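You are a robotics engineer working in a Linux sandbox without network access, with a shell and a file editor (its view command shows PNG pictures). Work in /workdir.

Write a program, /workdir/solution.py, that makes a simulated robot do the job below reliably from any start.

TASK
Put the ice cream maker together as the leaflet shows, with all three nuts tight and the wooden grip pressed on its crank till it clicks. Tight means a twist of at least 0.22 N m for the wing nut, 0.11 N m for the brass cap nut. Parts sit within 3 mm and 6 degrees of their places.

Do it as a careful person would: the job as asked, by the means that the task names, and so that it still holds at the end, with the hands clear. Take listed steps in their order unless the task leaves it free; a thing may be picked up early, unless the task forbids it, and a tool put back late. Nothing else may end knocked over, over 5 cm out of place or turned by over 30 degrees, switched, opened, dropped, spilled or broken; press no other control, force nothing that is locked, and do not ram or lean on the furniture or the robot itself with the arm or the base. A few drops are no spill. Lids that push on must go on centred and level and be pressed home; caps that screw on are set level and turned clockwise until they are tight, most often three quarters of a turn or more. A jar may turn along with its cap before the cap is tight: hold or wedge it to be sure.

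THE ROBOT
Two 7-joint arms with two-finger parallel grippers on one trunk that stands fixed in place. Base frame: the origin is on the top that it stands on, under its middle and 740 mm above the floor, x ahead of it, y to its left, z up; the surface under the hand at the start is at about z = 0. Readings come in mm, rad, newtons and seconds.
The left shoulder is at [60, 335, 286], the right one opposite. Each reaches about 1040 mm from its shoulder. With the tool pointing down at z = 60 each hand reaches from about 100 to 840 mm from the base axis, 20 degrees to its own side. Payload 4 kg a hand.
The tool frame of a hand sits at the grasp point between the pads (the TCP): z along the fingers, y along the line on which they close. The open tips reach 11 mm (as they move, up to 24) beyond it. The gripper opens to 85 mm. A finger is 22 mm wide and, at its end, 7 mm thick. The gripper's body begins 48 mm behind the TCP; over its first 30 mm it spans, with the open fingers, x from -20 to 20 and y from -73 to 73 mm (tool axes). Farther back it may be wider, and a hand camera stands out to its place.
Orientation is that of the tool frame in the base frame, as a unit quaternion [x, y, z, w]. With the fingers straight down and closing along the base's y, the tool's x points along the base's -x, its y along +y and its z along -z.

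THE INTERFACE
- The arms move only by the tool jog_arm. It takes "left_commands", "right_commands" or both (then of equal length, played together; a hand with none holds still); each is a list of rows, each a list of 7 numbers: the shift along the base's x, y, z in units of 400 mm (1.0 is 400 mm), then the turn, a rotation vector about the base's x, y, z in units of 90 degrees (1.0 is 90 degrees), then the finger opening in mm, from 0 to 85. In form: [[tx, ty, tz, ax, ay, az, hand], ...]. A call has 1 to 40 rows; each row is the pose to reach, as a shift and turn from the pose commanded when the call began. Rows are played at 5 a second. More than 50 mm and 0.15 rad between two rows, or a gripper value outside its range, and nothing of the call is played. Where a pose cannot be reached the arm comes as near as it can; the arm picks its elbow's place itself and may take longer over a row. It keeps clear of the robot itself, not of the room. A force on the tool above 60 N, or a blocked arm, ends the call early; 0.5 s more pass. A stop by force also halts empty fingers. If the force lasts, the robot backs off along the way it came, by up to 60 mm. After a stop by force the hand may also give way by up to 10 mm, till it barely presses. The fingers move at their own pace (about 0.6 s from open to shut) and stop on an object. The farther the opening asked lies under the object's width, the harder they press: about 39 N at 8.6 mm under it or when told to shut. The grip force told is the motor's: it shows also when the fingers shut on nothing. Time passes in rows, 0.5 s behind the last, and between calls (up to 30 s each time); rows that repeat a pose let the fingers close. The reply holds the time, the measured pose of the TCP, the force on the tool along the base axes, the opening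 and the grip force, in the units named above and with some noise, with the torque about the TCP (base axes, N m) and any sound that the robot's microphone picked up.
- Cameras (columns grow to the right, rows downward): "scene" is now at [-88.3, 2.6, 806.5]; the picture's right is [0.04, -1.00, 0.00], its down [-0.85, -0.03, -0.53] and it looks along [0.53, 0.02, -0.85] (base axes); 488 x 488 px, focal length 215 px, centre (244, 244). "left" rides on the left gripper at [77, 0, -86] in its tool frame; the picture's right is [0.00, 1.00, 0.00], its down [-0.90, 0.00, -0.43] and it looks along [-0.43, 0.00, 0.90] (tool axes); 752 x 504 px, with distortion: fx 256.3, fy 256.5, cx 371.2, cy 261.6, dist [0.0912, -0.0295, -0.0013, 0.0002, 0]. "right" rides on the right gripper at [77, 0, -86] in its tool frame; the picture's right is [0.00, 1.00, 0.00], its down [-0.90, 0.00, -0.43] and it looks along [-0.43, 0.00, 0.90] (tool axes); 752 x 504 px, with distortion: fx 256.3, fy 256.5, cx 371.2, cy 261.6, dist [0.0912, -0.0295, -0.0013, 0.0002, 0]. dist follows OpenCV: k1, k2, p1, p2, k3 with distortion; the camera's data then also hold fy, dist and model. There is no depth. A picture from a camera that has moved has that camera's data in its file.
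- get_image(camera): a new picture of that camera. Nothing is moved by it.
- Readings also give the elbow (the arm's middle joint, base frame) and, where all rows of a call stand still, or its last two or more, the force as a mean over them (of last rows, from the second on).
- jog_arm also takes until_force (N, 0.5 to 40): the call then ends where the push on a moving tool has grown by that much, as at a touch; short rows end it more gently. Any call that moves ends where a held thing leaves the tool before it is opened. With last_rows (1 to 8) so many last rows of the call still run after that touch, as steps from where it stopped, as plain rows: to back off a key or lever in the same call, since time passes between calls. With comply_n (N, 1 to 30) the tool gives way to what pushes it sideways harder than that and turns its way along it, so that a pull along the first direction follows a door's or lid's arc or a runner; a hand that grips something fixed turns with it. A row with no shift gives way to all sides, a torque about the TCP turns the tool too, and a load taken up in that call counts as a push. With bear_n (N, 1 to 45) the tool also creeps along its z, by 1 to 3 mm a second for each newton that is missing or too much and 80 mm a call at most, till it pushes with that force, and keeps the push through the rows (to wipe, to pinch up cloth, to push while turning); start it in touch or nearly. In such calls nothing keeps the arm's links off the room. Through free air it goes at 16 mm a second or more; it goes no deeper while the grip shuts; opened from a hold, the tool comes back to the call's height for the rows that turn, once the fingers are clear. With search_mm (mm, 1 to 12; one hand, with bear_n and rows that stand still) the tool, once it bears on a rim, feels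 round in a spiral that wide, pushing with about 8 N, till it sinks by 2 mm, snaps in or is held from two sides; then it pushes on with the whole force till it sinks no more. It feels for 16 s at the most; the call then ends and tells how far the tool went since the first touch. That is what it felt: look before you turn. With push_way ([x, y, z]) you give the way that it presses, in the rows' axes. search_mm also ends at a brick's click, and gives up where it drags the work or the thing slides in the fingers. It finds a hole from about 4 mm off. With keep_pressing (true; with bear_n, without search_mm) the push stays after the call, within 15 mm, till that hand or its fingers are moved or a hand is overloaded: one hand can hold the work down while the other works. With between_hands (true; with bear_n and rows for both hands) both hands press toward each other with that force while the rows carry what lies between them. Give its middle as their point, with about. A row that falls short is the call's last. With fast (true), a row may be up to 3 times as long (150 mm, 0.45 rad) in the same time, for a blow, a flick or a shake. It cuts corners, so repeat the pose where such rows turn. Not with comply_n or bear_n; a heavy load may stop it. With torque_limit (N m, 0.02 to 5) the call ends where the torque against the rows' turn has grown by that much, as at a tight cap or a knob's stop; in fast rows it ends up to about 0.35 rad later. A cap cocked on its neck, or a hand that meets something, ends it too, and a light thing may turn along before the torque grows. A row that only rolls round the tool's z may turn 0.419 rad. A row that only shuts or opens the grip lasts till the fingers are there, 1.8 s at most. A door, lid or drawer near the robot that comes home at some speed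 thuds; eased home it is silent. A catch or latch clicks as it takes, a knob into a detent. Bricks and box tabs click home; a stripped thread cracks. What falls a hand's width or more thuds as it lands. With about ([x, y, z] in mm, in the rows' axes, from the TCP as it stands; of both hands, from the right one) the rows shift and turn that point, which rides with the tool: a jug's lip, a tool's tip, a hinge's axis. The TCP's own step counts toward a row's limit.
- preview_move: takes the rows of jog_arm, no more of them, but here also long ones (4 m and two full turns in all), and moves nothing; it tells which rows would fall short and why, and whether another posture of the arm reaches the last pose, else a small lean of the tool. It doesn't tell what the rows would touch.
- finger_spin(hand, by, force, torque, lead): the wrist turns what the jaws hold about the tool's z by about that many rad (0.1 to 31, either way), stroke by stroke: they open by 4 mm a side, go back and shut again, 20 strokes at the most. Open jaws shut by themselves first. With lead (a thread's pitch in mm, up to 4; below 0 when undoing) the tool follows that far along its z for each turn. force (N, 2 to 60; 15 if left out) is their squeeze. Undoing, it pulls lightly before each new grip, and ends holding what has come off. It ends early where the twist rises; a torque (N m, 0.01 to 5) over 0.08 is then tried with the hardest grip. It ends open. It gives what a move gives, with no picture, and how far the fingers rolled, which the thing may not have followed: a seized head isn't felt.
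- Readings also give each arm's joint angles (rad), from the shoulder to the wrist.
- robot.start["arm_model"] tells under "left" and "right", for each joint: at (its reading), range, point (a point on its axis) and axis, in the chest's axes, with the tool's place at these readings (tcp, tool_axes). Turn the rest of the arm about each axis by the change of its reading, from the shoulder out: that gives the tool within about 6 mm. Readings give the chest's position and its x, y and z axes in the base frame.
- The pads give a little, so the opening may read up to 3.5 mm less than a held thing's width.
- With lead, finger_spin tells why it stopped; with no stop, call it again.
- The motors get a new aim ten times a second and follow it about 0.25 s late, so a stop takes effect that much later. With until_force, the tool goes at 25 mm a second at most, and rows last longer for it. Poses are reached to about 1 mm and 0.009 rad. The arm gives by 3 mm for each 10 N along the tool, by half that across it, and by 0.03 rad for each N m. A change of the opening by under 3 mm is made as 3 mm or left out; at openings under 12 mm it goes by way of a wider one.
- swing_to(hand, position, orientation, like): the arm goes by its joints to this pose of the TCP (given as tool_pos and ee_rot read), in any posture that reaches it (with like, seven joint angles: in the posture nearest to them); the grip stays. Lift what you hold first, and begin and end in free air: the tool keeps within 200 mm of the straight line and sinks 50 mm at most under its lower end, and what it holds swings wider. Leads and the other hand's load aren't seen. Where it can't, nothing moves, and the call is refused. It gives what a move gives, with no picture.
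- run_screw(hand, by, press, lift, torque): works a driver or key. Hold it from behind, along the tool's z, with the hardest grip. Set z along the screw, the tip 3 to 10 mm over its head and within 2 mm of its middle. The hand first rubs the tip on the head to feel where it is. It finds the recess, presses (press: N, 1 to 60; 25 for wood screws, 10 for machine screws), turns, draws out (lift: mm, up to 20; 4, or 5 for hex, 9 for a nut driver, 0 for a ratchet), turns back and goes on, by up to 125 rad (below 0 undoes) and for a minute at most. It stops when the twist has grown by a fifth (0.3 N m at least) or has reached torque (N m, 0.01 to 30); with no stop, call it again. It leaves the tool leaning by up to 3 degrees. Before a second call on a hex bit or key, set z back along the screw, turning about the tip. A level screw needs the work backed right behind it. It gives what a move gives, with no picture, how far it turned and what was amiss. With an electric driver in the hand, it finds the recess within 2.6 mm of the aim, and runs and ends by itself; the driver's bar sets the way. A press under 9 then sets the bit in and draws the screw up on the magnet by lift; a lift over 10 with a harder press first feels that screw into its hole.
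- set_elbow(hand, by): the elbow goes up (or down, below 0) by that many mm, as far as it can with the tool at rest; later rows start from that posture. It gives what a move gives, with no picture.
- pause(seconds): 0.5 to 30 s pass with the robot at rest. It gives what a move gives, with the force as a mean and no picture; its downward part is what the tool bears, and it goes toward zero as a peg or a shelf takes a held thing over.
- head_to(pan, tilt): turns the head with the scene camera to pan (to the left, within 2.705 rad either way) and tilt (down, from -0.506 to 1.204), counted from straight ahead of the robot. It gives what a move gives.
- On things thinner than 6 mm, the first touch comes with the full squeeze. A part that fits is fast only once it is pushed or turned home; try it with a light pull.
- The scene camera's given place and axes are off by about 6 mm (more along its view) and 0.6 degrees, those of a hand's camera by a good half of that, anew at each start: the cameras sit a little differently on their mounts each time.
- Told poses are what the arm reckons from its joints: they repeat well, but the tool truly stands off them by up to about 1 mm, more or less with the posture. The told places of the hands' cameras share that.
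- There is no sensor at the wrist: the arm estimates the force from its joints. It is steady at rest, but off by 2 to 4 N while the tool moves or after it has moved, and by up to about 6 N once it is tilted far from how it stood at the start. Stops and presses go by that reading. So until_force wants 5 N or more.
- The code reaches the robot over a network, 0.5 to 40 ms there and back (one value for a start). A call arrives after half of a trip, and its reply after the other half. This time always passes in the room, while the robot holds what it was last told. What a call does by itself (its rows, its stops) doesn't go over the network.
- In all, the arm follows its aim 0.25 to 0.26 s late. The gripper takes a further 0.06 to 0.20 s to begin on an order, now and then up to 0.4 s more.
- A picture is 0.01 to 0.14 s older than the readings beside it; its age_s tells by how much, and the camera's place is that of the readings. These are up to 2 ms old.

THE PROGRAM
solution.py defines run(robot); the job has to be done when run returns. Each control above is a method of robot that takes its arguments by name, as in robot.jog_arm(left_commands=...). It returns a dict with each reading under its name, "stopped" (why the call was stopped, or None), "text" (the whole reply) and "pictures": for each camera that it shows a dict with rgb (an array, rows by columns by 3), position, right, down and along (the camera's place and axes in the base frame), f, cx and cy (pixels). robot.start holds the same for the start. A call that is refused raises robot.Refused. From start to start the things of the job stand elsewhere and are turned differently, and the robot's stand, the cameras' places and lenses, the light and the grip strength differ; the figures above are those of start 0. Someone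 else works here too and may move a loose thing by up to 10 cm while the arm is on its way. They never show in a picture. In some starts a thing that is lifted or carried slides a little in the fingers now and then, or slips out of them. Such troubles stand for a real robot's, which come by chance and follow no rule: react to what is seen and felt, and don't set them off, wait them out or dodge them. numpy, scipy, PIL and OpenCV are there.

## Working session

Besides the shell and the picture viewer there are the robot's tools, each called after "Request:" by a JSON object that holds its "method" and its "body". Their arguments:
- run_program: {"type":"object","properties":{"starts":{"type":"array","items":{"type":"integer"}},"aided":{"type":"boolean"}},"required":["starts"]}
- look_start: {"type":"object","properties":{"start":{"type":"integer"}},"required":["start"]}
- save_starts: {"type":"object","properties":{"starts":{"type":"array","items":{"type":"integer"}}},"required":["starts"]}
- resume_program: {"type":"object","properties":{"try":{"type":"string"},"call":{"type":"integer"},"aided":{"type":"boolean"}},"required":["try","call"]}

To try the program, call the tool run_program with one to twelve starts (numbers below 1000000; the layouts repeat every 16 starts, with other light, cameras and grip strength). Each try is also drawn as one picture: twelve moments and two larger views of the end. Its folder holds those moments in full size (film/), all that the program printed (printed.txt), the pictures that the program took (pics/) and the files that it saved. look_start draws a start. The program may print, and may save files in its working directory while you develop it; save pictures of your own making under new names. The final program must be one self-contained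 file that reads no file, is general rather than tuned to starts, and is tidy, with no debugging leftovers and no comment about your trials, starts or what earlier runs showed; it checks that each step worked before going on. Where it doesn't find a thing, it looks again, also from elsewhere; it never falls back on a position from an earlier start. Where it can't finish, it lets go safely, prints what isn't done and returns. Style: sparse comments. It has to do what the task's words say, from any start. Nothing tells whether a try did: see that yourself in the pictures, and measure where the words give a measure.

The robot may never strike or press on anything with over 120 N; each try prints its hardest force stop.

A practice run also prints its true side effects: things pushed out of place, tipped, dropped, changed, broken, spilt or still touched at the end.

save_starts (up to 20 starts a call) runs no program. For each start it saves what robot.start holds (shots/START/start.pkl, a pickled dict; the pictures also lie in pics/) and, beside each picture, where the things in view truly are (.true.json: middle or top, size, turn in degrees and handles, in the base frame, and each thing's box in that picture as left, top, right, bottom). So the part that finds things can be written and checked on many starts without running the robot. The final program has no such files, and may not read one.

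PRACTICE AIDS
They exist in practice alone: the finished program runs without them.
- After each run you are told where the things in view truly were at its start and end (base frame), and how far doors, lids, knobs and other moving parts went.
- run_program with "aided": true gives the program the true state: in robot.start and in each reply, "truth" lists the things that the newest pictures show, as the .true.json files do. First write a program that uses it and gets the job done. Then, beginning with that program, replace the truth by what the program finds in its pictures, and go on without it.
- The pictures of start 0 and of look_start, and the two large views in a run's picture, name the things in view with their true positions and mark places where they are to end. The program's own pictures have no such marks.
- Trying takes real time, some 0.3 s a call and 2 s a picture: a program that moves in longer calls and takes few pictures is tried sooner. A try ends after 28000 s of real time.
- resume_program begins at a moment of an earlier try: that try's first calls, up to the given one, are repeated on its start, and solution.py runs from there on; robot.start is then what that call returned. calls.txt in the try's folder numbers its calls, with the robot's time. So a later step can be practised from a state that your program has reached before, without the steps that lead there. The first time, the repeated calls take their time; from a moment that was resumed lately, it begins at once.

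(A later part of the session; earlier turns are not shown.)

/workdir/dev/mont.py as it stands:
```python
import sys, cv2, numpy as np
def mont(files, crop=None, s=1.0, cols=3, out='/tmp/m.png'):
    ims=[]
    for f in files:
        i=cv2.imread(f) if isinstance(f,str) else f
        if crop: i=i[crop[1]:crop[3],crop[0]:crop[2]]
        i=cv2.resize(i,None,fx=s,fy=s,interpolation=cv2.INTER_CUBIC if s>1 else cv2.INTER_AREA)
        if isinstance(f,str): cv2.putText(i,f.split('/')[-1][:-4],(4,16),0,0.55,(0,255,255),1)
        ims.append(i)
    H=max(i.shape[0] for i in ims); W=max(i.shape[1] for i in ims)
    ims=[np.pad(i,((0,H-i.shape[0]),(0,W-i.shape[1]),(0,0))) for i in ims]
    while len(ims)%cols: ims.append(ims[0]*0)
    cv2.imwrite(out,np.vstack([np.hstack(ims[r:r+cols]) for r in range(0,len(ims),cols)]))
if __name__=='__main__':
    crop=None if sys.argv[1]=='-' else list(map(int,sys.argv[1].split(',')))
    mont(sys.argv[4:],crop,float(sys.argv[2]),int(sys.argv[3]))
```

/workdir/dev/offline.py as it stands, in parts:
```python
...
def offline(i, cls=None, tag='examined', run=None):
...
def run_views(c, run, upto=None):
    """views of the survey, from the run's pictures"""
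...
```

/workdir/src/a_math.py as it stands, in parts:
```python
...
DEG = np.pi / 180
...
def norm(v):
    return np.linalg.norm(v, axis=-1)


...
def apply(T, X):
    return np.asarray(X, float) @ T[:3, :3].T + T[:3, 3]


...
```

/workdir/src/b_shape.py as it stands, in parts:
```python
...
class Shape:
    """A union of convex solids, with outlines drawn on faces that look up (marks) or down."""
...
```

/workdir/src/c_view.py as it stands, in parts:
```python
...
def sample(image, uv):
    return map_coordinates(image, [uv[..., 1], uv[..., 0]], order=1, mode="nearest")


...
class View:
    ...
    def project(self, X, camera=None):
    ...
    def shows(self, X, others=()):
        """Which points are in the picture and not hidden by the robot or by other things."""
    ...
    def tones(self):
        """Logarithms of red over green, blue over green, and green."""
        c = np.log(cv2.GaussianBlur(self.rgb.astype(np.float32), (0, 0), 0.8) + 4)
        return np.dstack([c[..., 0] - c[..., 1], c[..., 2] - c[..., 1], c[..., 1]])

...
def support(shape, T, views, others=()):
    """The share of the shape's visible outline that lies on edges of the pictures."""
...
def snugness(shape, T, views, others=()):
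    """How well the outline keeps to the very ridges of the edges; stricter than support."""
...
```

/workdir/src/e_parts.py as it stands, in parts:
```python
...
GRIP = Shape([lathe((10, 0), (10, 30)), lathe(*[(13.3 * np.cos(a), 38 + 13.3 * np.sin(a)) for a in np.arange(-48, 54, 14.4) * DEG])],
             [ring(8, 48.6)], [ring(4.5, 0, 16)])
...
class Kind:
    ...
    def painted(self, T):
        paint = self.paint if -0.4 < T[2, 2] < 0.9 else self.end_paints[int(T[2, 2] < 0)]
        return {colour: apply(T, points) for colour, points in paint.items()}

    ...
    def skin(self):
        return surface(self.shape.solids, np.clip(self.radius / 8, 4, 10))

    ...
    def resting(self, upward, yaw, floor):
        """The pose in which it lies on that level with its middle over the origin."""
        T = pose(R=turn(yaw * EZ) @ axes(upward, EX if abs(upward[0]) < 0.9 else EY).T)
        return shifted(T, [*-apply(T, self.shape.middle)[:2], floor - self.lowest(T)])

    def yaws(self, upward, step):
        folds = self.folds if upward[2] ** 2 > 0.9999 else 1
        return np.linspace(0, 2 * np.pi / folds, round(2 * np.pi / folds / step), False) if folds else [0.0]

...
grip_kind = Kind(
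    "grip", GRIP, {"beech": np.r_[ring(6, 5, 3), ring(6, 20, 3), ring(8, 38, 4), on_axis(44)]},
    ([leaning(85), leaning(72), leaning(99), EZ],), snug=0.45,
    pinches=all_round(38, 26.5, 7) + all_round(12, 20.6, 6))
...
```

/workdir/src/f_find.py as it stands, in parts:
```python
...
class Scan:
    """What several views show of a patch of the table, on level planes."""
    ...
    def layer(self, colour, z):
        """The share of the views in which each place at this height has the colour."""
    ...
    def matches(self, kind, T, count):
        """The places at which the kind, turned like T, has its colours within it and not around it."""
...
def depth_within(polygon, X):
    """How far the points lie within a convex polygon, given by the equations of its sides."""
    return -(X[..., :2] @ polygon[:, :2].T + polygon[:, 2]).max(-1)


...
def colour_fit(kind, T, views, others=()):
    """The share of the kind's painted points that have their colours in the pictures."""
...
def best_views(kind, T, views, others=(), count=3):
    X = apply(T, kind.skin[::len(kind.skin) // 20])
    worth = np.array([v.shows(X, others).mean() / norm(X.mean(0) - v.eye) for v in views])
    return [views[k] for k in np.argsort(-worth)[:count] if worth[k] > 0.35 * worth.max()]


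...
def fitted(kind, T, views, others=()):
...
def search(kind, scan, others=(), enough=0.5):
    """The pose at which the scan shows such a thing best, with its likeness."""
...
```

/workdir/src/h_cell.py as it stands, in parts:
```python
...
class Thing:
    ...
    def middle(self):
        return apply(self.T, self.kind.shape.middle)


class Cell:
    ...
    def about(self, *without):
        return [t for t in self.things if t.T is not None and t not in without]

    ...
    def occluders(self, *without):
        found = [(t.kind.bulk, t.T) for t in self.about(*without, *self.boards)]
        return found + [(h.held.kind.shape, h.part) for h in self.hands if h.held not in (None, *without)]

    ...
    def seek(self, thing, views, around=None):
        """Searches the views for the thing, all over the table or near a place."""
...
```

```bash
cd /workdir && cat > /tmp/t8.py <<'E'
exec(open('/workdir/dev/offline.py').read())
run='/workdir/runs/059_start138'; c=offline(26,Job,'s0',run); views,scene=run_views(c,run)
print([(t.kind.name, None if t.T is None else t.middle.round()) for t in c.things])
true = pickle.load(open('/workdir/dev/settled1.pkl', 'rb'))[26]
T=true[-3]; print(T.round(2))
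t=c.grip; o=c.occluders(t)
for k,v in enumerate(views):
    X=apply(T,grip_kind.skin[::5]); sh=v.shows(X,o).mean()
    if sh>0.3:
        s,U=fitted(grip_kind,T,[v],o); print(k,'dist %.0f shows %.2f fit %.2f col %.2f sup %.2f snug %.2f'%(norm(v.eye-T[:3,3]),sh,s,colour_fit(grip_kind,U,[v],o),support(GRIP,U,[v],o),snugness(GRIP,U,[v],o)), v.tint)
        uv=v.project(apply(T,GRIP.middle)).round().astype(int); 
        im=v.rgb[max(uv[1]-30,0):uv[1]+30,max(uv[0]-30,0):uv[0]+30,::-1]; cv2.imwrite('/tmp/g%d.png'%k,cv2.resize(im,None,fx=6,fy=6,interpolation=cv2.INTER_CUBIC))
        some = v.tones[::4, ::4]; table = some[(norm(some[..., :2] - v.tint) < 0.03) & (some[..., 2] > 4.2), 2]
        P=grip_kind.painted(U)['beech']; print((np.array([sample(v.tones[...,i],v.project(P)) for i in range(3)]).T-[*v.tint,np.median(table)]).round(2).T, v.rgb[uv[1],uv[0]])
vs=best_views(grip_kind,T,views,o); print(fitted(grip_kind,T,vs,o)[0], len(vs))
print(c.seek(t,views), t.T)
E
python3 /tmp/t8.py; ls /tmp/g?.png
```

```text
[('pail', array([ 311., -168.,  105.])), ('leaflet', array([ 370., -549.,  137.])), ('can', array([133., -50.,  74.])), ('lid', array([ 498., -291.,   25.])), ('frame', array([ 675., -337.,   30.])), ('board', array([217., 113.,   8.])), ('board', array([ 591., -270.,   10.])), ('crank', array([ 568., -231.,   31.])), ('dasher', array([330.,  24.,  35.])), ('cap nut', array([533., -42.,  15.])), ('grip', None), ('wing nut', array([ 654., -129.,   20.])), ('wing nut', array([ 721., -373.,   11.]))]
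[[  -0.5     0.14    0.85  695.26]
 [   0.86    0.07    0.5  -178.35]
 [   0.02    0.99   -0.16   19.25]
 [   0.      0.      0.      1.  ]]
0 dist 544 shows 1.00 fit 0.47 col 0.38 sup 0.76 snug 0.48 [-0.05 -0.16]
[[ 0.24  0.07  0.34  0.14  0.06  0.09  0.18  0.06  0.08  0.07  0.06]
 [-0.25 -0.07 -0.33 -0.18 -0.06 -0.09 -0.2  -0.05 -0.11 -0.12 -0.04]
 [-0.3   0.08 -0.84 -0.01  0.11  0.06 -0.07  0.12  0.09  0.11  0.12]] [254 254 200]
1 dist 438 shows 1.00 fit 0.37 col 0.22 sup 0.78 snug 0.53 [-0.05 -0.16]
[[ 0.13  0.06  0.33  0.08  0.06  0.05  0.07  0.06  0.1   0.06  0.06]
 [-0.14 -0.02 -0.38 -0.09 -0.01  0.01 -0.14  0.03 -0.15  0.02  0.03]
 [-0.09  0.05 -0.86  0.    0.05  0.05  0.03  0.05 -0.01  0.05  0.05]] [255 253 230]
2 dist 718 shows 1.00 fit 0.49 col 0.47 sup 0.71 snug 0.56 [-0.05 -0.16]
[[ 0.24  0.13  0.32  0.08  0.06  0.29  0.14  0.06  0.15  0.06  0.06]
 [-0.22 -0.14 -0.29 -0.11 -0.09 -0.28 -0.17 -0.06 -0.19 -0.06 -0.05]
 [-0.35  0.08 -0.69  0.17  0.22 -0.45  0.11  0.23  0.09  0.23  0.23]] [255 255 204]
3 dist 498 shows 1.00 fit 0.64 col 0.71 sup 0.76 snug 0.57 [-0.02 -0.16]
[[ 0.29  0.11  0.15  0.27  0.12  0.12  0.26  0.14  0.14  0.23  0.19]
 [-0.32 -0.12 -0.11 -0.3  -0.12 -0.09 -0.26 -0.14 -0.15 -0.22 -0.17]
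 [-0.28  0.19  0.06 -0.19  0.18  0.18 -0.1   0.16  0.16  0.    0.1 ]] [255 226 173]
4 dist 647 shows 1.00 fit 0.53 col 0.60 sup 0.68 snug 0.63 [-0.02 -0.16]
[[ 0.28  0.13  0.35  0.28  0.1   0.25  0.27  0.16  0.19  0.29  0.19]
 [-0.3  -0.1  -0.35 -0.33 -0.09 -0.26 -0.31 -0.14 -0.16 -0.35 -0.15]
 [-0.21  0.2  -0.85 -0.23  0.22 -0.04 -0.21  0.18  0.12 -0.46  0.13]] [246 209 156]
0.6098496726770716 3
0.0 None
/tmp/g0.png
/tmp/g1.png
/tmp/g2.png
/tmp/g3.png
/tmp/g4.png
```

```bash
cd /workdir && python3 - <<'E'
import cv2, numpy as np, glob
ims=[cv2.imread('/tmp/g%d.png'%k) for k in range(5)]
f=sorted(glob.glob('/workdir/runs/059_start138/pics/*right.png'))[2]
big=cv2.imread(f)
top=np.hstack([cv2.resize(i,(240,240)) for i in ims]); out=np.zeros((240+504,1200,3),np.uint8); out[:240]=top; out[240:,:752]=big
cv2.imwrite('/tmp/m.png',out)
E
```

```text
(no output)
```

View /tmp/m.png

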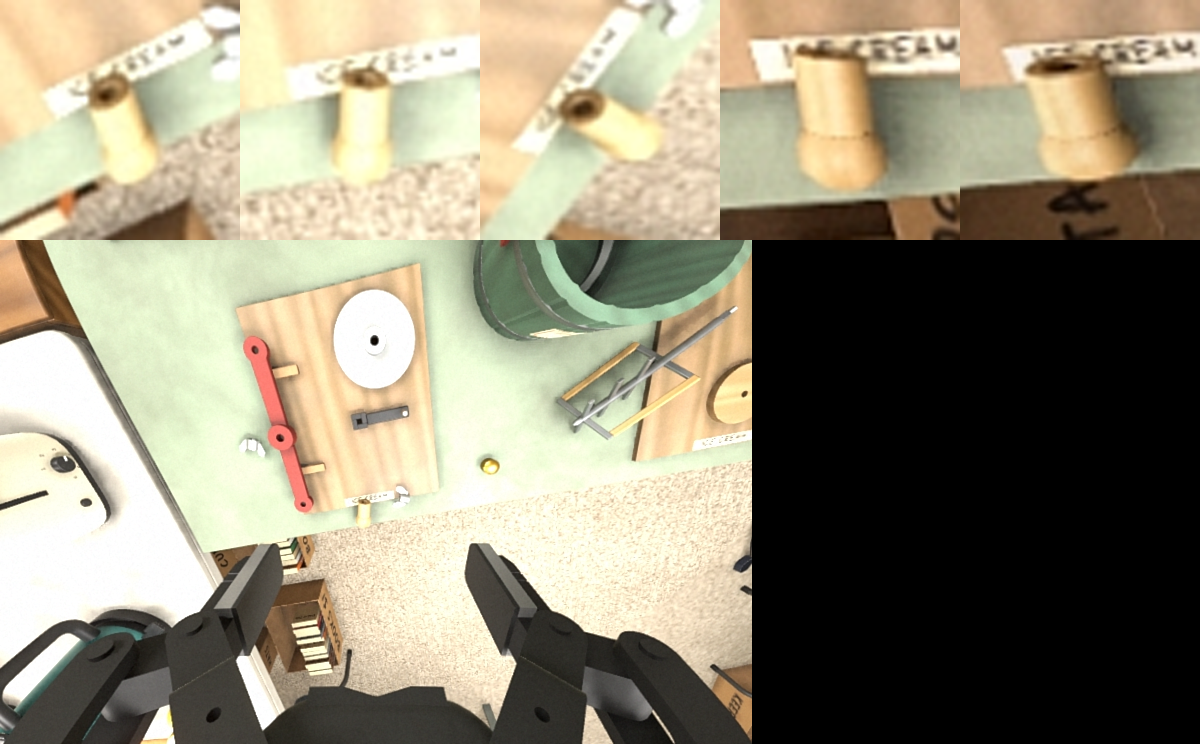

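```bash
cd /workdir && cat > /tmp/t8.py <<'E'
exec(open('/workdir/dev/offline.py').read())
run='/workdir/runs/059_start138'; c=offline(26,Job,'s0',run); views,scene=run_views(c,run)
true = pickle.load(open('/workdir/dev/settled1.pkl', 'rb'))[26]
T=true[-3]; mid=apply(T,GRIP.middle)
t=c.grip; o=c.occluders(t); kind=grip_kind
print(depth_within(c.table,mid))
known = [(Shape(t.kind.shape.solids[1:]) if t in c.boards else t.kind.shape, t.T) for t in c.about()]
for name,some in (('all',views),('r',views[:3]),('l',views[3:])):
    scan=Scan(some,(-60, -800), (980, 620),4,known,c.table)
    rests=kind.rests[0]; turn_step = np.clip(14 / kind.radius, 6 * DEG, 24 * DEG)
    turns = [kind.resting(upward, yaw, kind.floor) for upward in rests for yaw in kind.yaws(upward, turn_step)]
    guesses = [found for U in turns for found in scan.matches(kind, U, 3)]
    guesses.sort(key=lambda guess: -guess[0])
    print(name,len(guesses),[(k,round(float(s),2),apply(U,GRIP.middle).round().tolist()) for k,(s,U) in enumerate(guesses) if k<3 or norm(apply(U,GRIP.middle)-mid)<20][:8])
    s,U=search(kind,scan,o); print(s,None if U is None else apply(U,GRIP.middle))
    L=scan.layer('beech',16); cv2.imwrite('/tmp/l_%s.png'%name,np.uint8(L*255)[::-1,::-1])
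ims=[cv2.imread('/tmp/l_%s.png'%n) for n in ('all','r','l')]; cv2.imwrite('/tmp/m.png',np.hstack(ims))
E
python3 /tmp/t8.py
```

```text
28.47277651024848
all 138 [(0, 0.75, [68.0, 92.0, 16.0]), (1, 0.74, [64.0, 96.0, 16.0]), (2, 0.74, [68.0, 96.0, 19.0])]
0.28243233858338695 [230.95 -26.34  20.52]
r 138 [(0, 0.66, [80.0, 112.0, 16.0]), (1, 0.66, [84.0, 112.0, 21.0]), (2, 0.66, [80.0, 112.0, 19.0])]
0.3450756985889459 [ 77.17 104.55  20.71]
l 138 [(0, 0.78, [64.0, 96.0, 16.0]), (1, 0.78, [64.0, 96.0, 21.0]), (2, 0.77, [64.0, 100.0, 19.0]), (29, 0.7, [716.0, -168.0, 16.0]), (73, 0.64, [716.0, -160.0, 19.0])]
0.7090422301575455 [ 717.12 -168.06   14.62]
```

View /tmp/m.png

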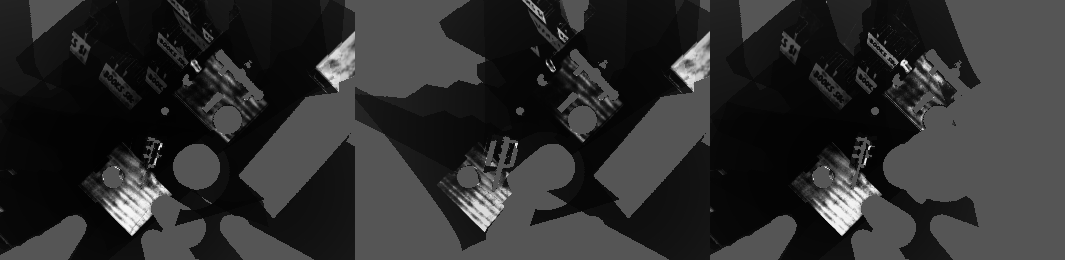

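```bash
cd /workdir && cat src/g_hand.py
```

```text
# ---------------------------------------------------------------- moving a hand

STAND_OFF = 65.0


def back(T, distance):
    return shifted(T, -distance * T[:3, 2])


def up(T, height):
    return shifted(T, height * EZ)


def along_line(A, B, step, turn_step=0.14):
    """Poses from just after A up to B."""
    shift, rotvec = B[:3, 3] - A[:3, 3], rotvec_of(B @ inverse(A))
    n = int(max(norm(shift) / step, norm(rotvec) / turn_step)) + 1
    return [moved_by(A, np.r_[shift, rotvec] * k / n) for k in range(1, n + 1)]


def carried(balls, tools):
    """The balls at each of these poses, as places and radii."""
    tools = np.reshape(tools, (-1, 4, 4))
    X = balls[:, :3] @ tools[:, :3, :3].transpose(0, 2, 1) + tools[:, None, :3, 3]
    return X, np.tile(balls[:, 3], (len(tools), 1))


class Hand:
    """One arm with its gripper and camera."""

    def __init__(self, cell, side):
        self.cell, self.side = cell, side
        start = cell.reply
        self.arm = Arm(start["arm_model"][side], start["chest position"])
        self.told_mount = inverse(self.tool) @ told_camera(start["pictures"][side])
        self.mount, self.tint = self.told_mount, USUAL_TINT
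        self.opening = self.release_opening = 85.0
        self.held, self.hold, self.pinch, self.sure = None, None, None, True
        self.outward = 1 if side == "left" else -1
        self.home = self.arm.postures(tool_down([300, 470 * self.outward, 420], 0.5 * self.outward))[0][0]

    def reading(self, name):
        return np.array(self.cell.reply[f"{self.side}_{name}"], float)

    @property
    def tool(self):
        return pose(self.reading("tool_pos"), Rotation.from_quat(self.reading("ee_rot")).as_matrix())

    @property
    def q(self):
        return self.reading("joint angles")

    @property
    def roll_room(self):
        """How far the wrist can still turn clockwise."""
        return self.arm.high[6] - self.q[6] * self.arm.sign[6]

    @property
    def width(self):
        return float(self.reading("width"))

    @property
    def part(self):
        return self.tool @ self.hold

    @property
    def other(self):
        return self.cell.hands[self.side == "left"]

    def view_of(self, picture):
        tool = told_camera(picture) @ inverse(self.told_mount)
        robot = [(STAND, np.eye(4)), self.other.as_obstacle(), (Shape(self.as_obstacle()[0].solids[:2]), np.eye(4))]
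        return View(picture, tool @ self.mount, tool, self.width, robot, self.tint)

    def calibrate(self, views):
        """Finds the camera's true place and hue from views with open fingers, and corrects these."""
        self.mount = finger_mount(views)
        self.tint = table_tint(views)
        return [View(v.picture, v.tool @ self.mount, v.tool, 85, v.robot, self.tint) for v in views]

    def view_from(self, T):
        """What the camera would cover with the tool at this pose."""
        return View(self.cell.robot.start["pictures"][self.side], T @ self.mount, T, self.width)

    def look(self):
        self.rows([(0 * EZ, 0 * EZ, self.opening)])
        return self.view_of(self.cell.robot.get_image(camera=self.side)["pictures"][self.side])

    # what is in the way

    def as_obstacle(self):
        tool, points = self.tool, self.arm.links(self.q[None])[0]
        rods = [rod(a, b, 47) for a, b in zip(np.r_[[self.arm.shoulder], points[1:3]], points[1:])]
        hand = [apply(tool, s) for s in gripper_shape(round(self.width)).solids + WRIST]
        return Shape(rods + hand), np.eye(4)

    def links_clear(self, q, obstacles):
        points = self.arm.links(np.reshape(q, (-1, 7)))
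        X = points[:, :-1] + np.linspace(0, 1, 7)[:, None, None, None] * np.diff(points, axis=1)
        return is_clear(X, np.full(X.shape[:-1], 68.0), obstacles)

    def own_balls(self):
        balls = hand_balls(2 * round(min(self.width, 84) / 2))
        return balls if self.held is None else np.r_[balls, self.held.kind.balls_at(self.hold)]

    def swing_clear(self, start, goal, obstacles, margin):
        levers = np.array([700, 700, 500, 500, 300, 300, 150])
        q = np.linspace(start, goal, int(norm((goal - start) * levers) / 30) + 2)
        X, radius = carried(self.own_balls(), self.arm.forward(q)[0])
        return self.links_clear(q, obstacles) and is_clear(X, radius + margin, obstacles)

    def line_clear(self, A, B, obstacles, margin=0.0):
        """The margin is taken up over the first stretch of the way."""
        way = along_line(A, B, 10)
        X, radius = carried(self.own_balls(), way)
        return is_clear(X, radius + np.minimum(np.arange(len(way)) * 2.5, margin)[:, None], obstacles)

    def exits(self, q, obstacles, margin, line_margin):
        """Postures in free air to which a straight move leads from q, the nearest first."""
        tool = self.arm.tool_at(q)
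        for height in (0, 50, 110, 180, 270):
            for aside in (0 * EZ, *ring(0.4 * height, 0, 8), *ring(height, 0, 8)) if height else (0 * EZ,):
                end = self.arm.towards(q, shifted(tool, height * EZ + aside), 60.0) if height else q
                if self.swing_clear(end, end, obstacles, margin):
                    if self.line_clear(tool, self.arm.tool_at(end), obstacles, line_margin):
                        yield end
                        break

    def route(self, start, goal):
        """Postures to swing through, from one straight out of the start to one straight before the goal."""
        obstacles = [*self.cell.obstacles(), self.other.as_obstacle()]
        for margin, line_margin in ((40, 10), (20, 0), (20, -5)):
            ends = [self.exits(q, obstacles, margin, line_margin) for q in (start, goal)]
            first, last = [], []
            for _ in range(5):
                for found, more in zip((first, last), ends):
                    found.extend(itertools.islice(more, 1))
                if first and last and self.swing_clear(first[-1], last[-1], obstacles, margin):
                    return first[-1], last[-1]
            for via in self.detours(first[-1], last[-1]) if first and last else ():
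                if self.swing_clear(via, via, obstacles, margin):
                    halves = [next((q for q in found if self.swing_clear(q, via, obstacles, margin)), None)
                              for found in (first, last)]
                    if all(q is not None for q in halves):
                        return halves[0], via, halves[1]
        raise Trouble(f"no free way for the {self.side} arm")

    def detours(self, start, goal):
        """Postures to pass through: the parked one, then ones ever farther from the direct way."""
        chance = np.random.default_rng(0)
        q = start + (goal - start) * chance.random((400, 7)) + chance.normal(0, 0.4, (400, 7))
        q = q[(self.arm.room(q).min(1) > 0.1) & (q[:, 3] > 0.3) & (self.arm.links(q)[:, 1:, 2].min(1) > 300)]
        return [self.home, *q[np.argsort(norm(q - start) + norm(q - goal))[:80]]]

    def posture_for(self, T, obstacles, onward=()):
        """A posture at the pose from which each run of poses in onward can be followed.

        Gives the postures at the pose and at the ends of the runs, or None.
        """
        options, cost = self.arm.postures(T)
        cost = cost + 0.1 * norm((options - self.q)[:, :6])
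        for q in options[np.argsort(cost)[:5]]:
            found = [q]
            for run in onward:
                found.append(q)
                for U in run:
                    found[-1] = None if found[-1] is None else self.arm.follow(found[-1], U)
                if found[-1] is None:
                    break
            else:
                if self.links_clear(found, obstacles):
                    return found
        return None

    # calls to the robot

    def note(self, reply):
        self.cell.reply = reply
        self.cell.sounds += str(reply.get("heard", ""))
        return reply["stopped"]

    def rows(self, steps, **options):
        """Plays steps of (shift, rotation vector, opening), counted from where the tool is."""
        rows = [[*map(float, np.r_[shift / 400, rotvec / (np.pi / 2), opening])] for shift, rotvec, opening in steps]
        self.opening = rows[-1][6]
        return self.note(self.cell.robot.jog_arm(**{f"{self.side}_commands": rows}, **options))

    def line(self, T, step=40.0, rest=1, **options):
        """Goes straight to the pose; gives the reason if the robot stopped early."""
        A = self.tool
        step = max(step, gap(A, T)[0] / 36)
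        steps = [(U[:3, 3] - A[:3, 3], rotvec_of(U @ inverse(A)), self.opening) for U in along_line(A, T, step)]
        return self.rows(steps + steps[-1:] * rest, **options)

    def move(self, T, step=40.0, within=3.0):
        """Goes straight to the pose and makes sure that it got there."""
        for _ in range(3):
            stopped = self.line(T, step)
            far, angle = gap(self.tool, T)
            if stopped or far + 100 * angle < within:
                break
        if stopped or far + 100 * angle > 5 + 2 * within:
            raise Trouble(f"the {self.side} hand did not get there ({stopped or 'out of reach'})")

    def ease(self, T, step=5.0):
        """Goes straight to a pose close to other things, and stops at a touch."""
        if self.line(T, step, until_force=10):
            raise Trouble(f"the {self.side} hand met something")

    def jaws(self, opening):
        if self.held is not None and opening > 0:
            raise Trouble(f"the {self.side} hand still holds the {self.held.kind.name}")
        if opening != self.opening:
            self.rows([(0 * EZ, 0 * EZ, np.clip(opening, 0, 85))] * 3)

    def withdraw(self, opening):
        self.jaws(opening)
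        self.line(back(self.tool, STAND_OFF), step=15)

    def roll(self, angle):
        """Turns clockwise about the tool's own axis."""
        count = int(abs(angle) / 0.35) + 1
        shares = np.r_[1:count + 1, count] / count
        self.rows([(0 * EZ, share * angle * self.tool[:3, 2], self.opening) for share in shares])

    def press(self, force):
        return self.rows([(0 * EZ, 0 * EZ, self.opening)] * 8, bear_n=force, push_way=[0, 0, -1])

    def spin(self, **options):
        """Screws clockwise; gives how far the fingers rolled and whether the twist stopped them."""
        stopped = self.note(self.cell.robot.finger_spin(hand=self.side, **options))
        self.opening = self.width
        if stopped and "twist" not in stopped:
            raise Trouble(f"the {self.side} hand could not turn on ({stopped})")
        return abs(self.cell.reply["fingers rolled"]), bool(stopped)

    def swing(self, q, splits=4):
        """Goes by the joints, in legs short enough to keep close to a straight line."""
        tools = self.arm.forward(np.linspace(self.q, q, 9))[0]
        places = tools[:, :3, 3]
        straight = (norm(places - np.linspace(places[0], places[-1], 9)).max() < 130
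                    and places[:, 2].min() > places[[0, -1], 2].min() - 25)
        if straight:
            try:
                stopped = self.note(self.cell.robot.swing_to(
                    hand=self.side, position=places[-1].tolist(), like=q.tolist(),
                    orientation=Rotation.from_matrix(tools[-1, :3, :3]).as_quat().tolist()))
            except self.cell.robot.Refused:
                stopped = "nothing moved"
            if not stopped:
                return
            if "nothing moved" not in stopped:
                raise Trouble(f"the {self.side} arm did not get there ({stopped})")
        if splits == 0:
            return self.move(tools[-1], within=12)
        self.swing((self.q + q) / 2, splits - 1)
        self.swing(q, splits - 1)

    def travel(self, q):
        """Goes to the posture: straight out into free air, by the joints, and straight in."""
        obstacles, goal = [*self.cell.obstacles(), self.other.as_obstacle()], self.arm.tool_at(q)
        if norm(q - self.q) < 0.6 and self.line_clear(self.tool, goal, obstacles, 10):
            return self.move(goal, within=6)
        path = self.route(self.q, q)
        if norm(path[0] - self.q) > 0.01:
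            self.move(self.arm.tool_at(path[0]), within=12)
        for posture in path[1:]:
            self.swing(posture)
        if norm(path[-1] - q) > 0.01:
            self.move(goal, within=6)

    def reach(self, T):
        """Travels to the pose if a posture reaches it."""
        obstacles = [*self.cell.obstacles(), self.other.as_obstacle()]
        found = self.posture_for(T, obstacles)
        if found is None or not is_clear(*carried(self.own_balls(), T), obstacles):
            return False
        self.travel(found[0])
        return True

    def park(self):
        if np.abs(self.q - self.home).max() > 0.2:
            self.travel(self.home)


def is_clear(X, radius, obstacles, margin=0.0):
    """Whether the balls keep off the table and off the obstacles, each a shape with its pose."""
    X, radius = X.reshape(-1, 3), radius.ravel()
    if len(X) == 0 or np.any(X[:, 2] < radius):
        return len(X) == 0
    low, high = X.min(0) - radius.max() - margin, X.max(0) + radius.max() + margin
    for shape, T in obstacles:
        corners = apply(T, shape.points)
        if np.all((corners.min(0) < high) & (corners.max(0) > low)):
            if shape.meets(apply(inverse(T), X), radius + margin):
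                return False
    return True
```

```bash
cd /workdir && grep -h "finger_spin" runs/05[679]_start*/log.txt | sed 's/.*\] //' | sed 's/[0-9.]\+/N/g' | sort | uniq -c | sort -rn | cut -c1-330 | head; grep -n "too hard" runs/05*/log.txt | cut -c1-420
```

```text
    356  {'fingers rolled': N, 'strokes': N}
    105 the twist at the wrist rose to the torque asked for {'fingers rolled': N, 'strokes': N}
      1 it turns too hard, or the strokes slip, at about N N m {'fingers rolled': N, 'strokes': N}
runs/059_start129/log.txt:241:666 1591s      finger_spin r {'by': 3.141592653589793, 'force': 30, 'torque': 0.4, 'lead': 1.25} [271.0, -55.8, 219.1] F [0.8, 0.5, 0.4] Mz 0.15 w 26.4 [ 0.   0.5 -1.2  1.9  0.5  1.1 -0.4] it turns too hard, or the strokes slip, at about 0.38 N m {'fingers rolled': 1.379, 'strokes': 3}
runs/059_start129/log.txt:242:666 1591s screw TROUBLE the right hand could not turn on (it turns too hard, or the strokes slip, at about 0.38 N m)
runs/059_start129/log.txt:243:666 1591s !!!!! TROUBLE the right hand could not turn on (it turns too hard, or the strokes slip, at about 0.38 N m)
```

```bash
cd /workdir && grep -n "cap" runs/059_start134/log.txt | cut -c1-200 | head -50
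```

```text
324:886 2126s ===== 8 tightening the cap nut
325:892 2143s study cap nut -> [1] [ 748.4 -318.4    0. ] z[-0.  0.  1.] yaw 0.7 like 0.74 
326:896 2151s study cap nut -> [2] [ 748.3 -318.1    0. ] z[-0. -0.  1.] yaw 0.7 like 0.74 0.72 (2.1s)
327:896 2151s plan cap nut -> [5] right cost 0.5 lean 0/-0 pinch [ 0.  0. 10.] w24 at [ 0.  0. 18.] final 
328:903 2167s close_in cap nut -> True low 0.0 
330:908 2174s check_hold -> . cap nut pinch at [ 0.  0. 18.] axis [ 0.008 -0.001 -1.   ] w 24.0 sup 0.85 
331:908 2174s pick cap nut -> True  
332:909 2176s DROP cap nut [ 748.6 -315.   139.3] z[-0.163  0.853  0.496] yaw 5.8
334:912 2179s    TRUTH cap nut [([790.0, -294.0, 12.0], -31.0, 146, [-5.0, 28.0])]
335:918 2188s check_hold TROUBLE the cap nut slipped out of the fingers
336:918 2188s !!!!! TROUBLE the cap nut slipped out of the fingers
344:952 2283s study cap nut -> [1] [ 792.7 -292.4    0. ] z[0. 0. 1.] yaw 0.8 like 0.81 
345:957 2296s study cap nut -> [2] [ 792.5 -292.4    0. ] z[0. 0. 1.] yaw 0.8 like 0.80 0.67 (1.7s)
346:957 2296s plan cap nut -> [5] right cost 4.0 lean 15/0 pinch [ 0.  0. 10.] w24 at [ 0.  0. 18.] [230. 240.   8.] z[0. 0. 1.] yaw 90.0 
347:966 2312s close_in cap nut -> True low -1.2 
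349:970 2319s pick cap nut -> False  
350:976 2331s study cap nut -> [1] [ 790.5 -293.8    1.7] z[-0.137  0.048  0.989] yaw 2.5 like 0.81 
351:981 2348s study cap nut -> [2] [ 790.5 -293.9    1.9] z[-0.154  0.047  0.987] yaw 2.5 like 0.83 0.65 (1.9s)
352:981 2348s plan cap nut -> [5] right cost 0.5 lean 9/-1 pinch [ 0.  0. 10.] w24 at [ 0.  0. 18.] final 
353:985 2356s study cap nut -> [3] [ 799.9 -293.1   11.8] z[-1.    -0.029 -0.   ] yaw 91.8 like 0.55 0.80 0.78 (2.4s)
354:985 2356s pick cap nut -> False  (2.6s)
355:991 2378s study cap nut -> [1] [ 790.4 -293.9    1.3] z[-0.081  0.077  0.994] yaw 8.4 like 0.80 
356:996 2395s study cap nut -> [2] [ 792.3 -292.9    2. ] z[-0.152  0.066  0.986] yaw 8.8 like 0.83 0.74 (2.0s)
357:996 2395s plan cap nut -> [5] right cost 0.4 lean 10/0 pinch [ 0.  0. 10.] w24 at [ 0.  0. 18.] final 
358:1002 2410s study cap nut -> [3] [ 792.7 -292.6    2.4] z[-0.189  0.066  0.98 ] yaw 9.0 like 0.77 0.71 0.64 (2.3s)
359:1007 2416s close_in cap nut -> True low -0.0 
361:1011 2424s pick cap nut -> False  (2.7s)
362:1017 2434s study cap nut -> [1] [ 790.6 -294.     2. ] z[-0.145  0.088  0.985] yaw 8.2 like 0.80 
363:1022 2451s study cap nut -> [2] [ 792.  -292.4    2. ] z[-0.168  0.026  0.985] yaw 8.3 like 0.83 0.72 (1.8s)
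364:1022 2451s plan cap nut -> [5] right cost 0.5 lean 10/5 pinch [ 0.  0. 10.] w24 at [ 0.  0. 18.] final 
365:1032 2463s close_in cap nut -> True low 0.0 
367:1036 2471s pick cap nut -> False  
368:1042 2489s study cap nut -> [1] [ 791.  -293.1    1.6] z[-0.101  0.085  0.991] yaw 8.5 like 0.80 
369:1047 2507s study cap nut -> [2] [ 791.3 -292.8    1.8] z[-0.118  0.102  0.988] yaw 8.6 like 0.77 0.68 (1.7s)
370:1047 2507s plan cap nut -> [5] right cost 0.6 lean 9/-2 pinch [ 0.  0. 10.] w24 at [ 0.  0. 18.] final 
371:1056 2525s close_in cap nut -> True low -0.0 
373:1060 2532s pick cap nut -> False  
374:1066 2547s study cap nut -> [1] [ 800.7 -291.9   11.9] z[-0.999 -0.033 -0.   ] yaw 91.9 like 0.79 
375:1071 2564s study cap nut -> [2] [ 800.9 -292.5   11.9] z[-0.996  0.057  0.068] yaw 66.8 like 0.81 0.59 (1.6s)
376:1071 2564s plan cap nut -> [5] right cost 9.5 lean 56/0 pinch [0. 0. 9.] w24 at [-0.  0. 22.] [ 665. -135.    8.] z[0. 0. 1.] yaw 150.0 
377:1080 2580s pick cap nut -> False  
378:1087 2592s study cap nut -> [1] [ 789.4 -297.8   11.9] z[ 0.406  0.914 -0.   ] yaw 156.1 like 0.69 
379:1092 2603s study cap nut -> [2] [ 793.2 -289.9    0. ] z[-0.  0.  1.] yaw 164.9 like 0.75 0.71 (1.7s)
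380:1092 2603s plan cap nut -> [5] right cost 7.1 lean 15/0 pinch [ 0.  0. 10.] w24 at [ 0.  0. 18.] [230. 240.   8.] z[0. 0. 1.] yaw -105.0 
381:1101 2619s close_in cap nut -> True low -2.2 
383:1105 2626s pick cap nut -> False  
384:1111 2638s study cap nut -> [1] [ 791.8 -291.1    1.6] z[-0.108  0.081  0.991] yaw 163.8 like 0.79 
385:1116 2655s study cap nut -> [2] [ 793.3 -290.     1.9] z[-0.148  0.064  0.987] yaw 163.9 like 0.78 0.73 (1.7s)
386:1116 2655s plan cap nut -> [5] right cost 0.7 lean 9/7 pinch [ 0.  0. 10.] w24 at [ 0.  0. 18.] final 
387:1125 2669s close_in cap nut -> True low -0.9 
```

```bash
cd /workdir && sed -n 388,440p runs/059_start134/log.txt | cut -c1-170 | grep -v "^.\{10,16\}  *\(jog\|swing\)"; cd runs/059_start134; python3 ../../dev/mont.py - 0.46 5 v892_cap*.jpg v952_cap*.jpg v957_cap*.jpg v976_cap*.jpg v981_cap*.jpg v985_cap*.jpg v991_cap*.jpg v996_cap*.jpg v1066_cap*.jpg v1071_cap*.jpg
```

```text
1130 2676s check_hold -> . cap nut pinch at [ 1.2  0.  13.6] axis [ 0.595 -0.    -0.803] w 23.6 sup 0.93 
1130 2676s pick cap nut -> True  
1135 2684s check_hold -> . cap nut pinch at [ 1.3  0.  13.6] axis [ 0.596  0.    -0.803] w 23.6 sup 0.93 
1135 2684s locate frame -> True [381.2 -31.9 181.5] z[-0.004 -0.001  1.   ] yaw -49.5 sup 0.88 like 0.84 
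1135 2684s find_pail -> None [381.2 -31.9   0. ] z[0. 0. 1.] yaw -49.5 
1135 2684s pin_top -> . [381.7 -31.6 226.5] from [0.5 0.2 0. ] eye [ -5.8 -34.8 165.6] 
1142 2692s check_hold -> . cap nut pinch at [ 1.4  0.  13.6] axis [ 0.596 -0.    -0.803] w 23.6 sup 0.93 
1160 2711s check_hold -> . cap nut pinch at [ 1.4  0.  13.6] axis [ 0.596 -0.001 -0.803] w 23.6 sup 0.93 
1177 2728s check_hold -> . cap nut pinch at [ 1.4  0.  13.6] axis [ 0.597 -0.002 -0.803] w 23.6 sup 0.93 
1195 2747s check_hold -> . cap nut pinch at [ 1.3  0.  13.6] axis [ 0.597 -0.002 -0.802] w 23.6 sup 0.93 
1212 2766s check_hold -> . cap nut pinch at [ 1.4  0.  13.6] axis [ 0.597 -0.002 -0.802] w 23.6 sup 0.93 
1228 2783s check_hold -> . cap nut pinch at [ 1.4  0.  13.6] axis [ 0.598 -0.003 -0.802] w 23.6 sup 0.93 
1234 2790s feed TROUBLE the cap nut does not go in
1234 2790s !!!!! TROUBLE the cap nut does not go in
1234 2790s free -> None  
1237 2792s check_hold -> . cap nut pinch at [ 1.4  0.  13.6] axis [ 0.598 -0.003 -0.801] w 23.6 sup 0.93 
1243 2800s check_hold -> . cap nut pinch at [ 1.6 -0.  13.5] axis [ 0.598 -0.003 -0.801] w 23.6 sup 0.93 
```

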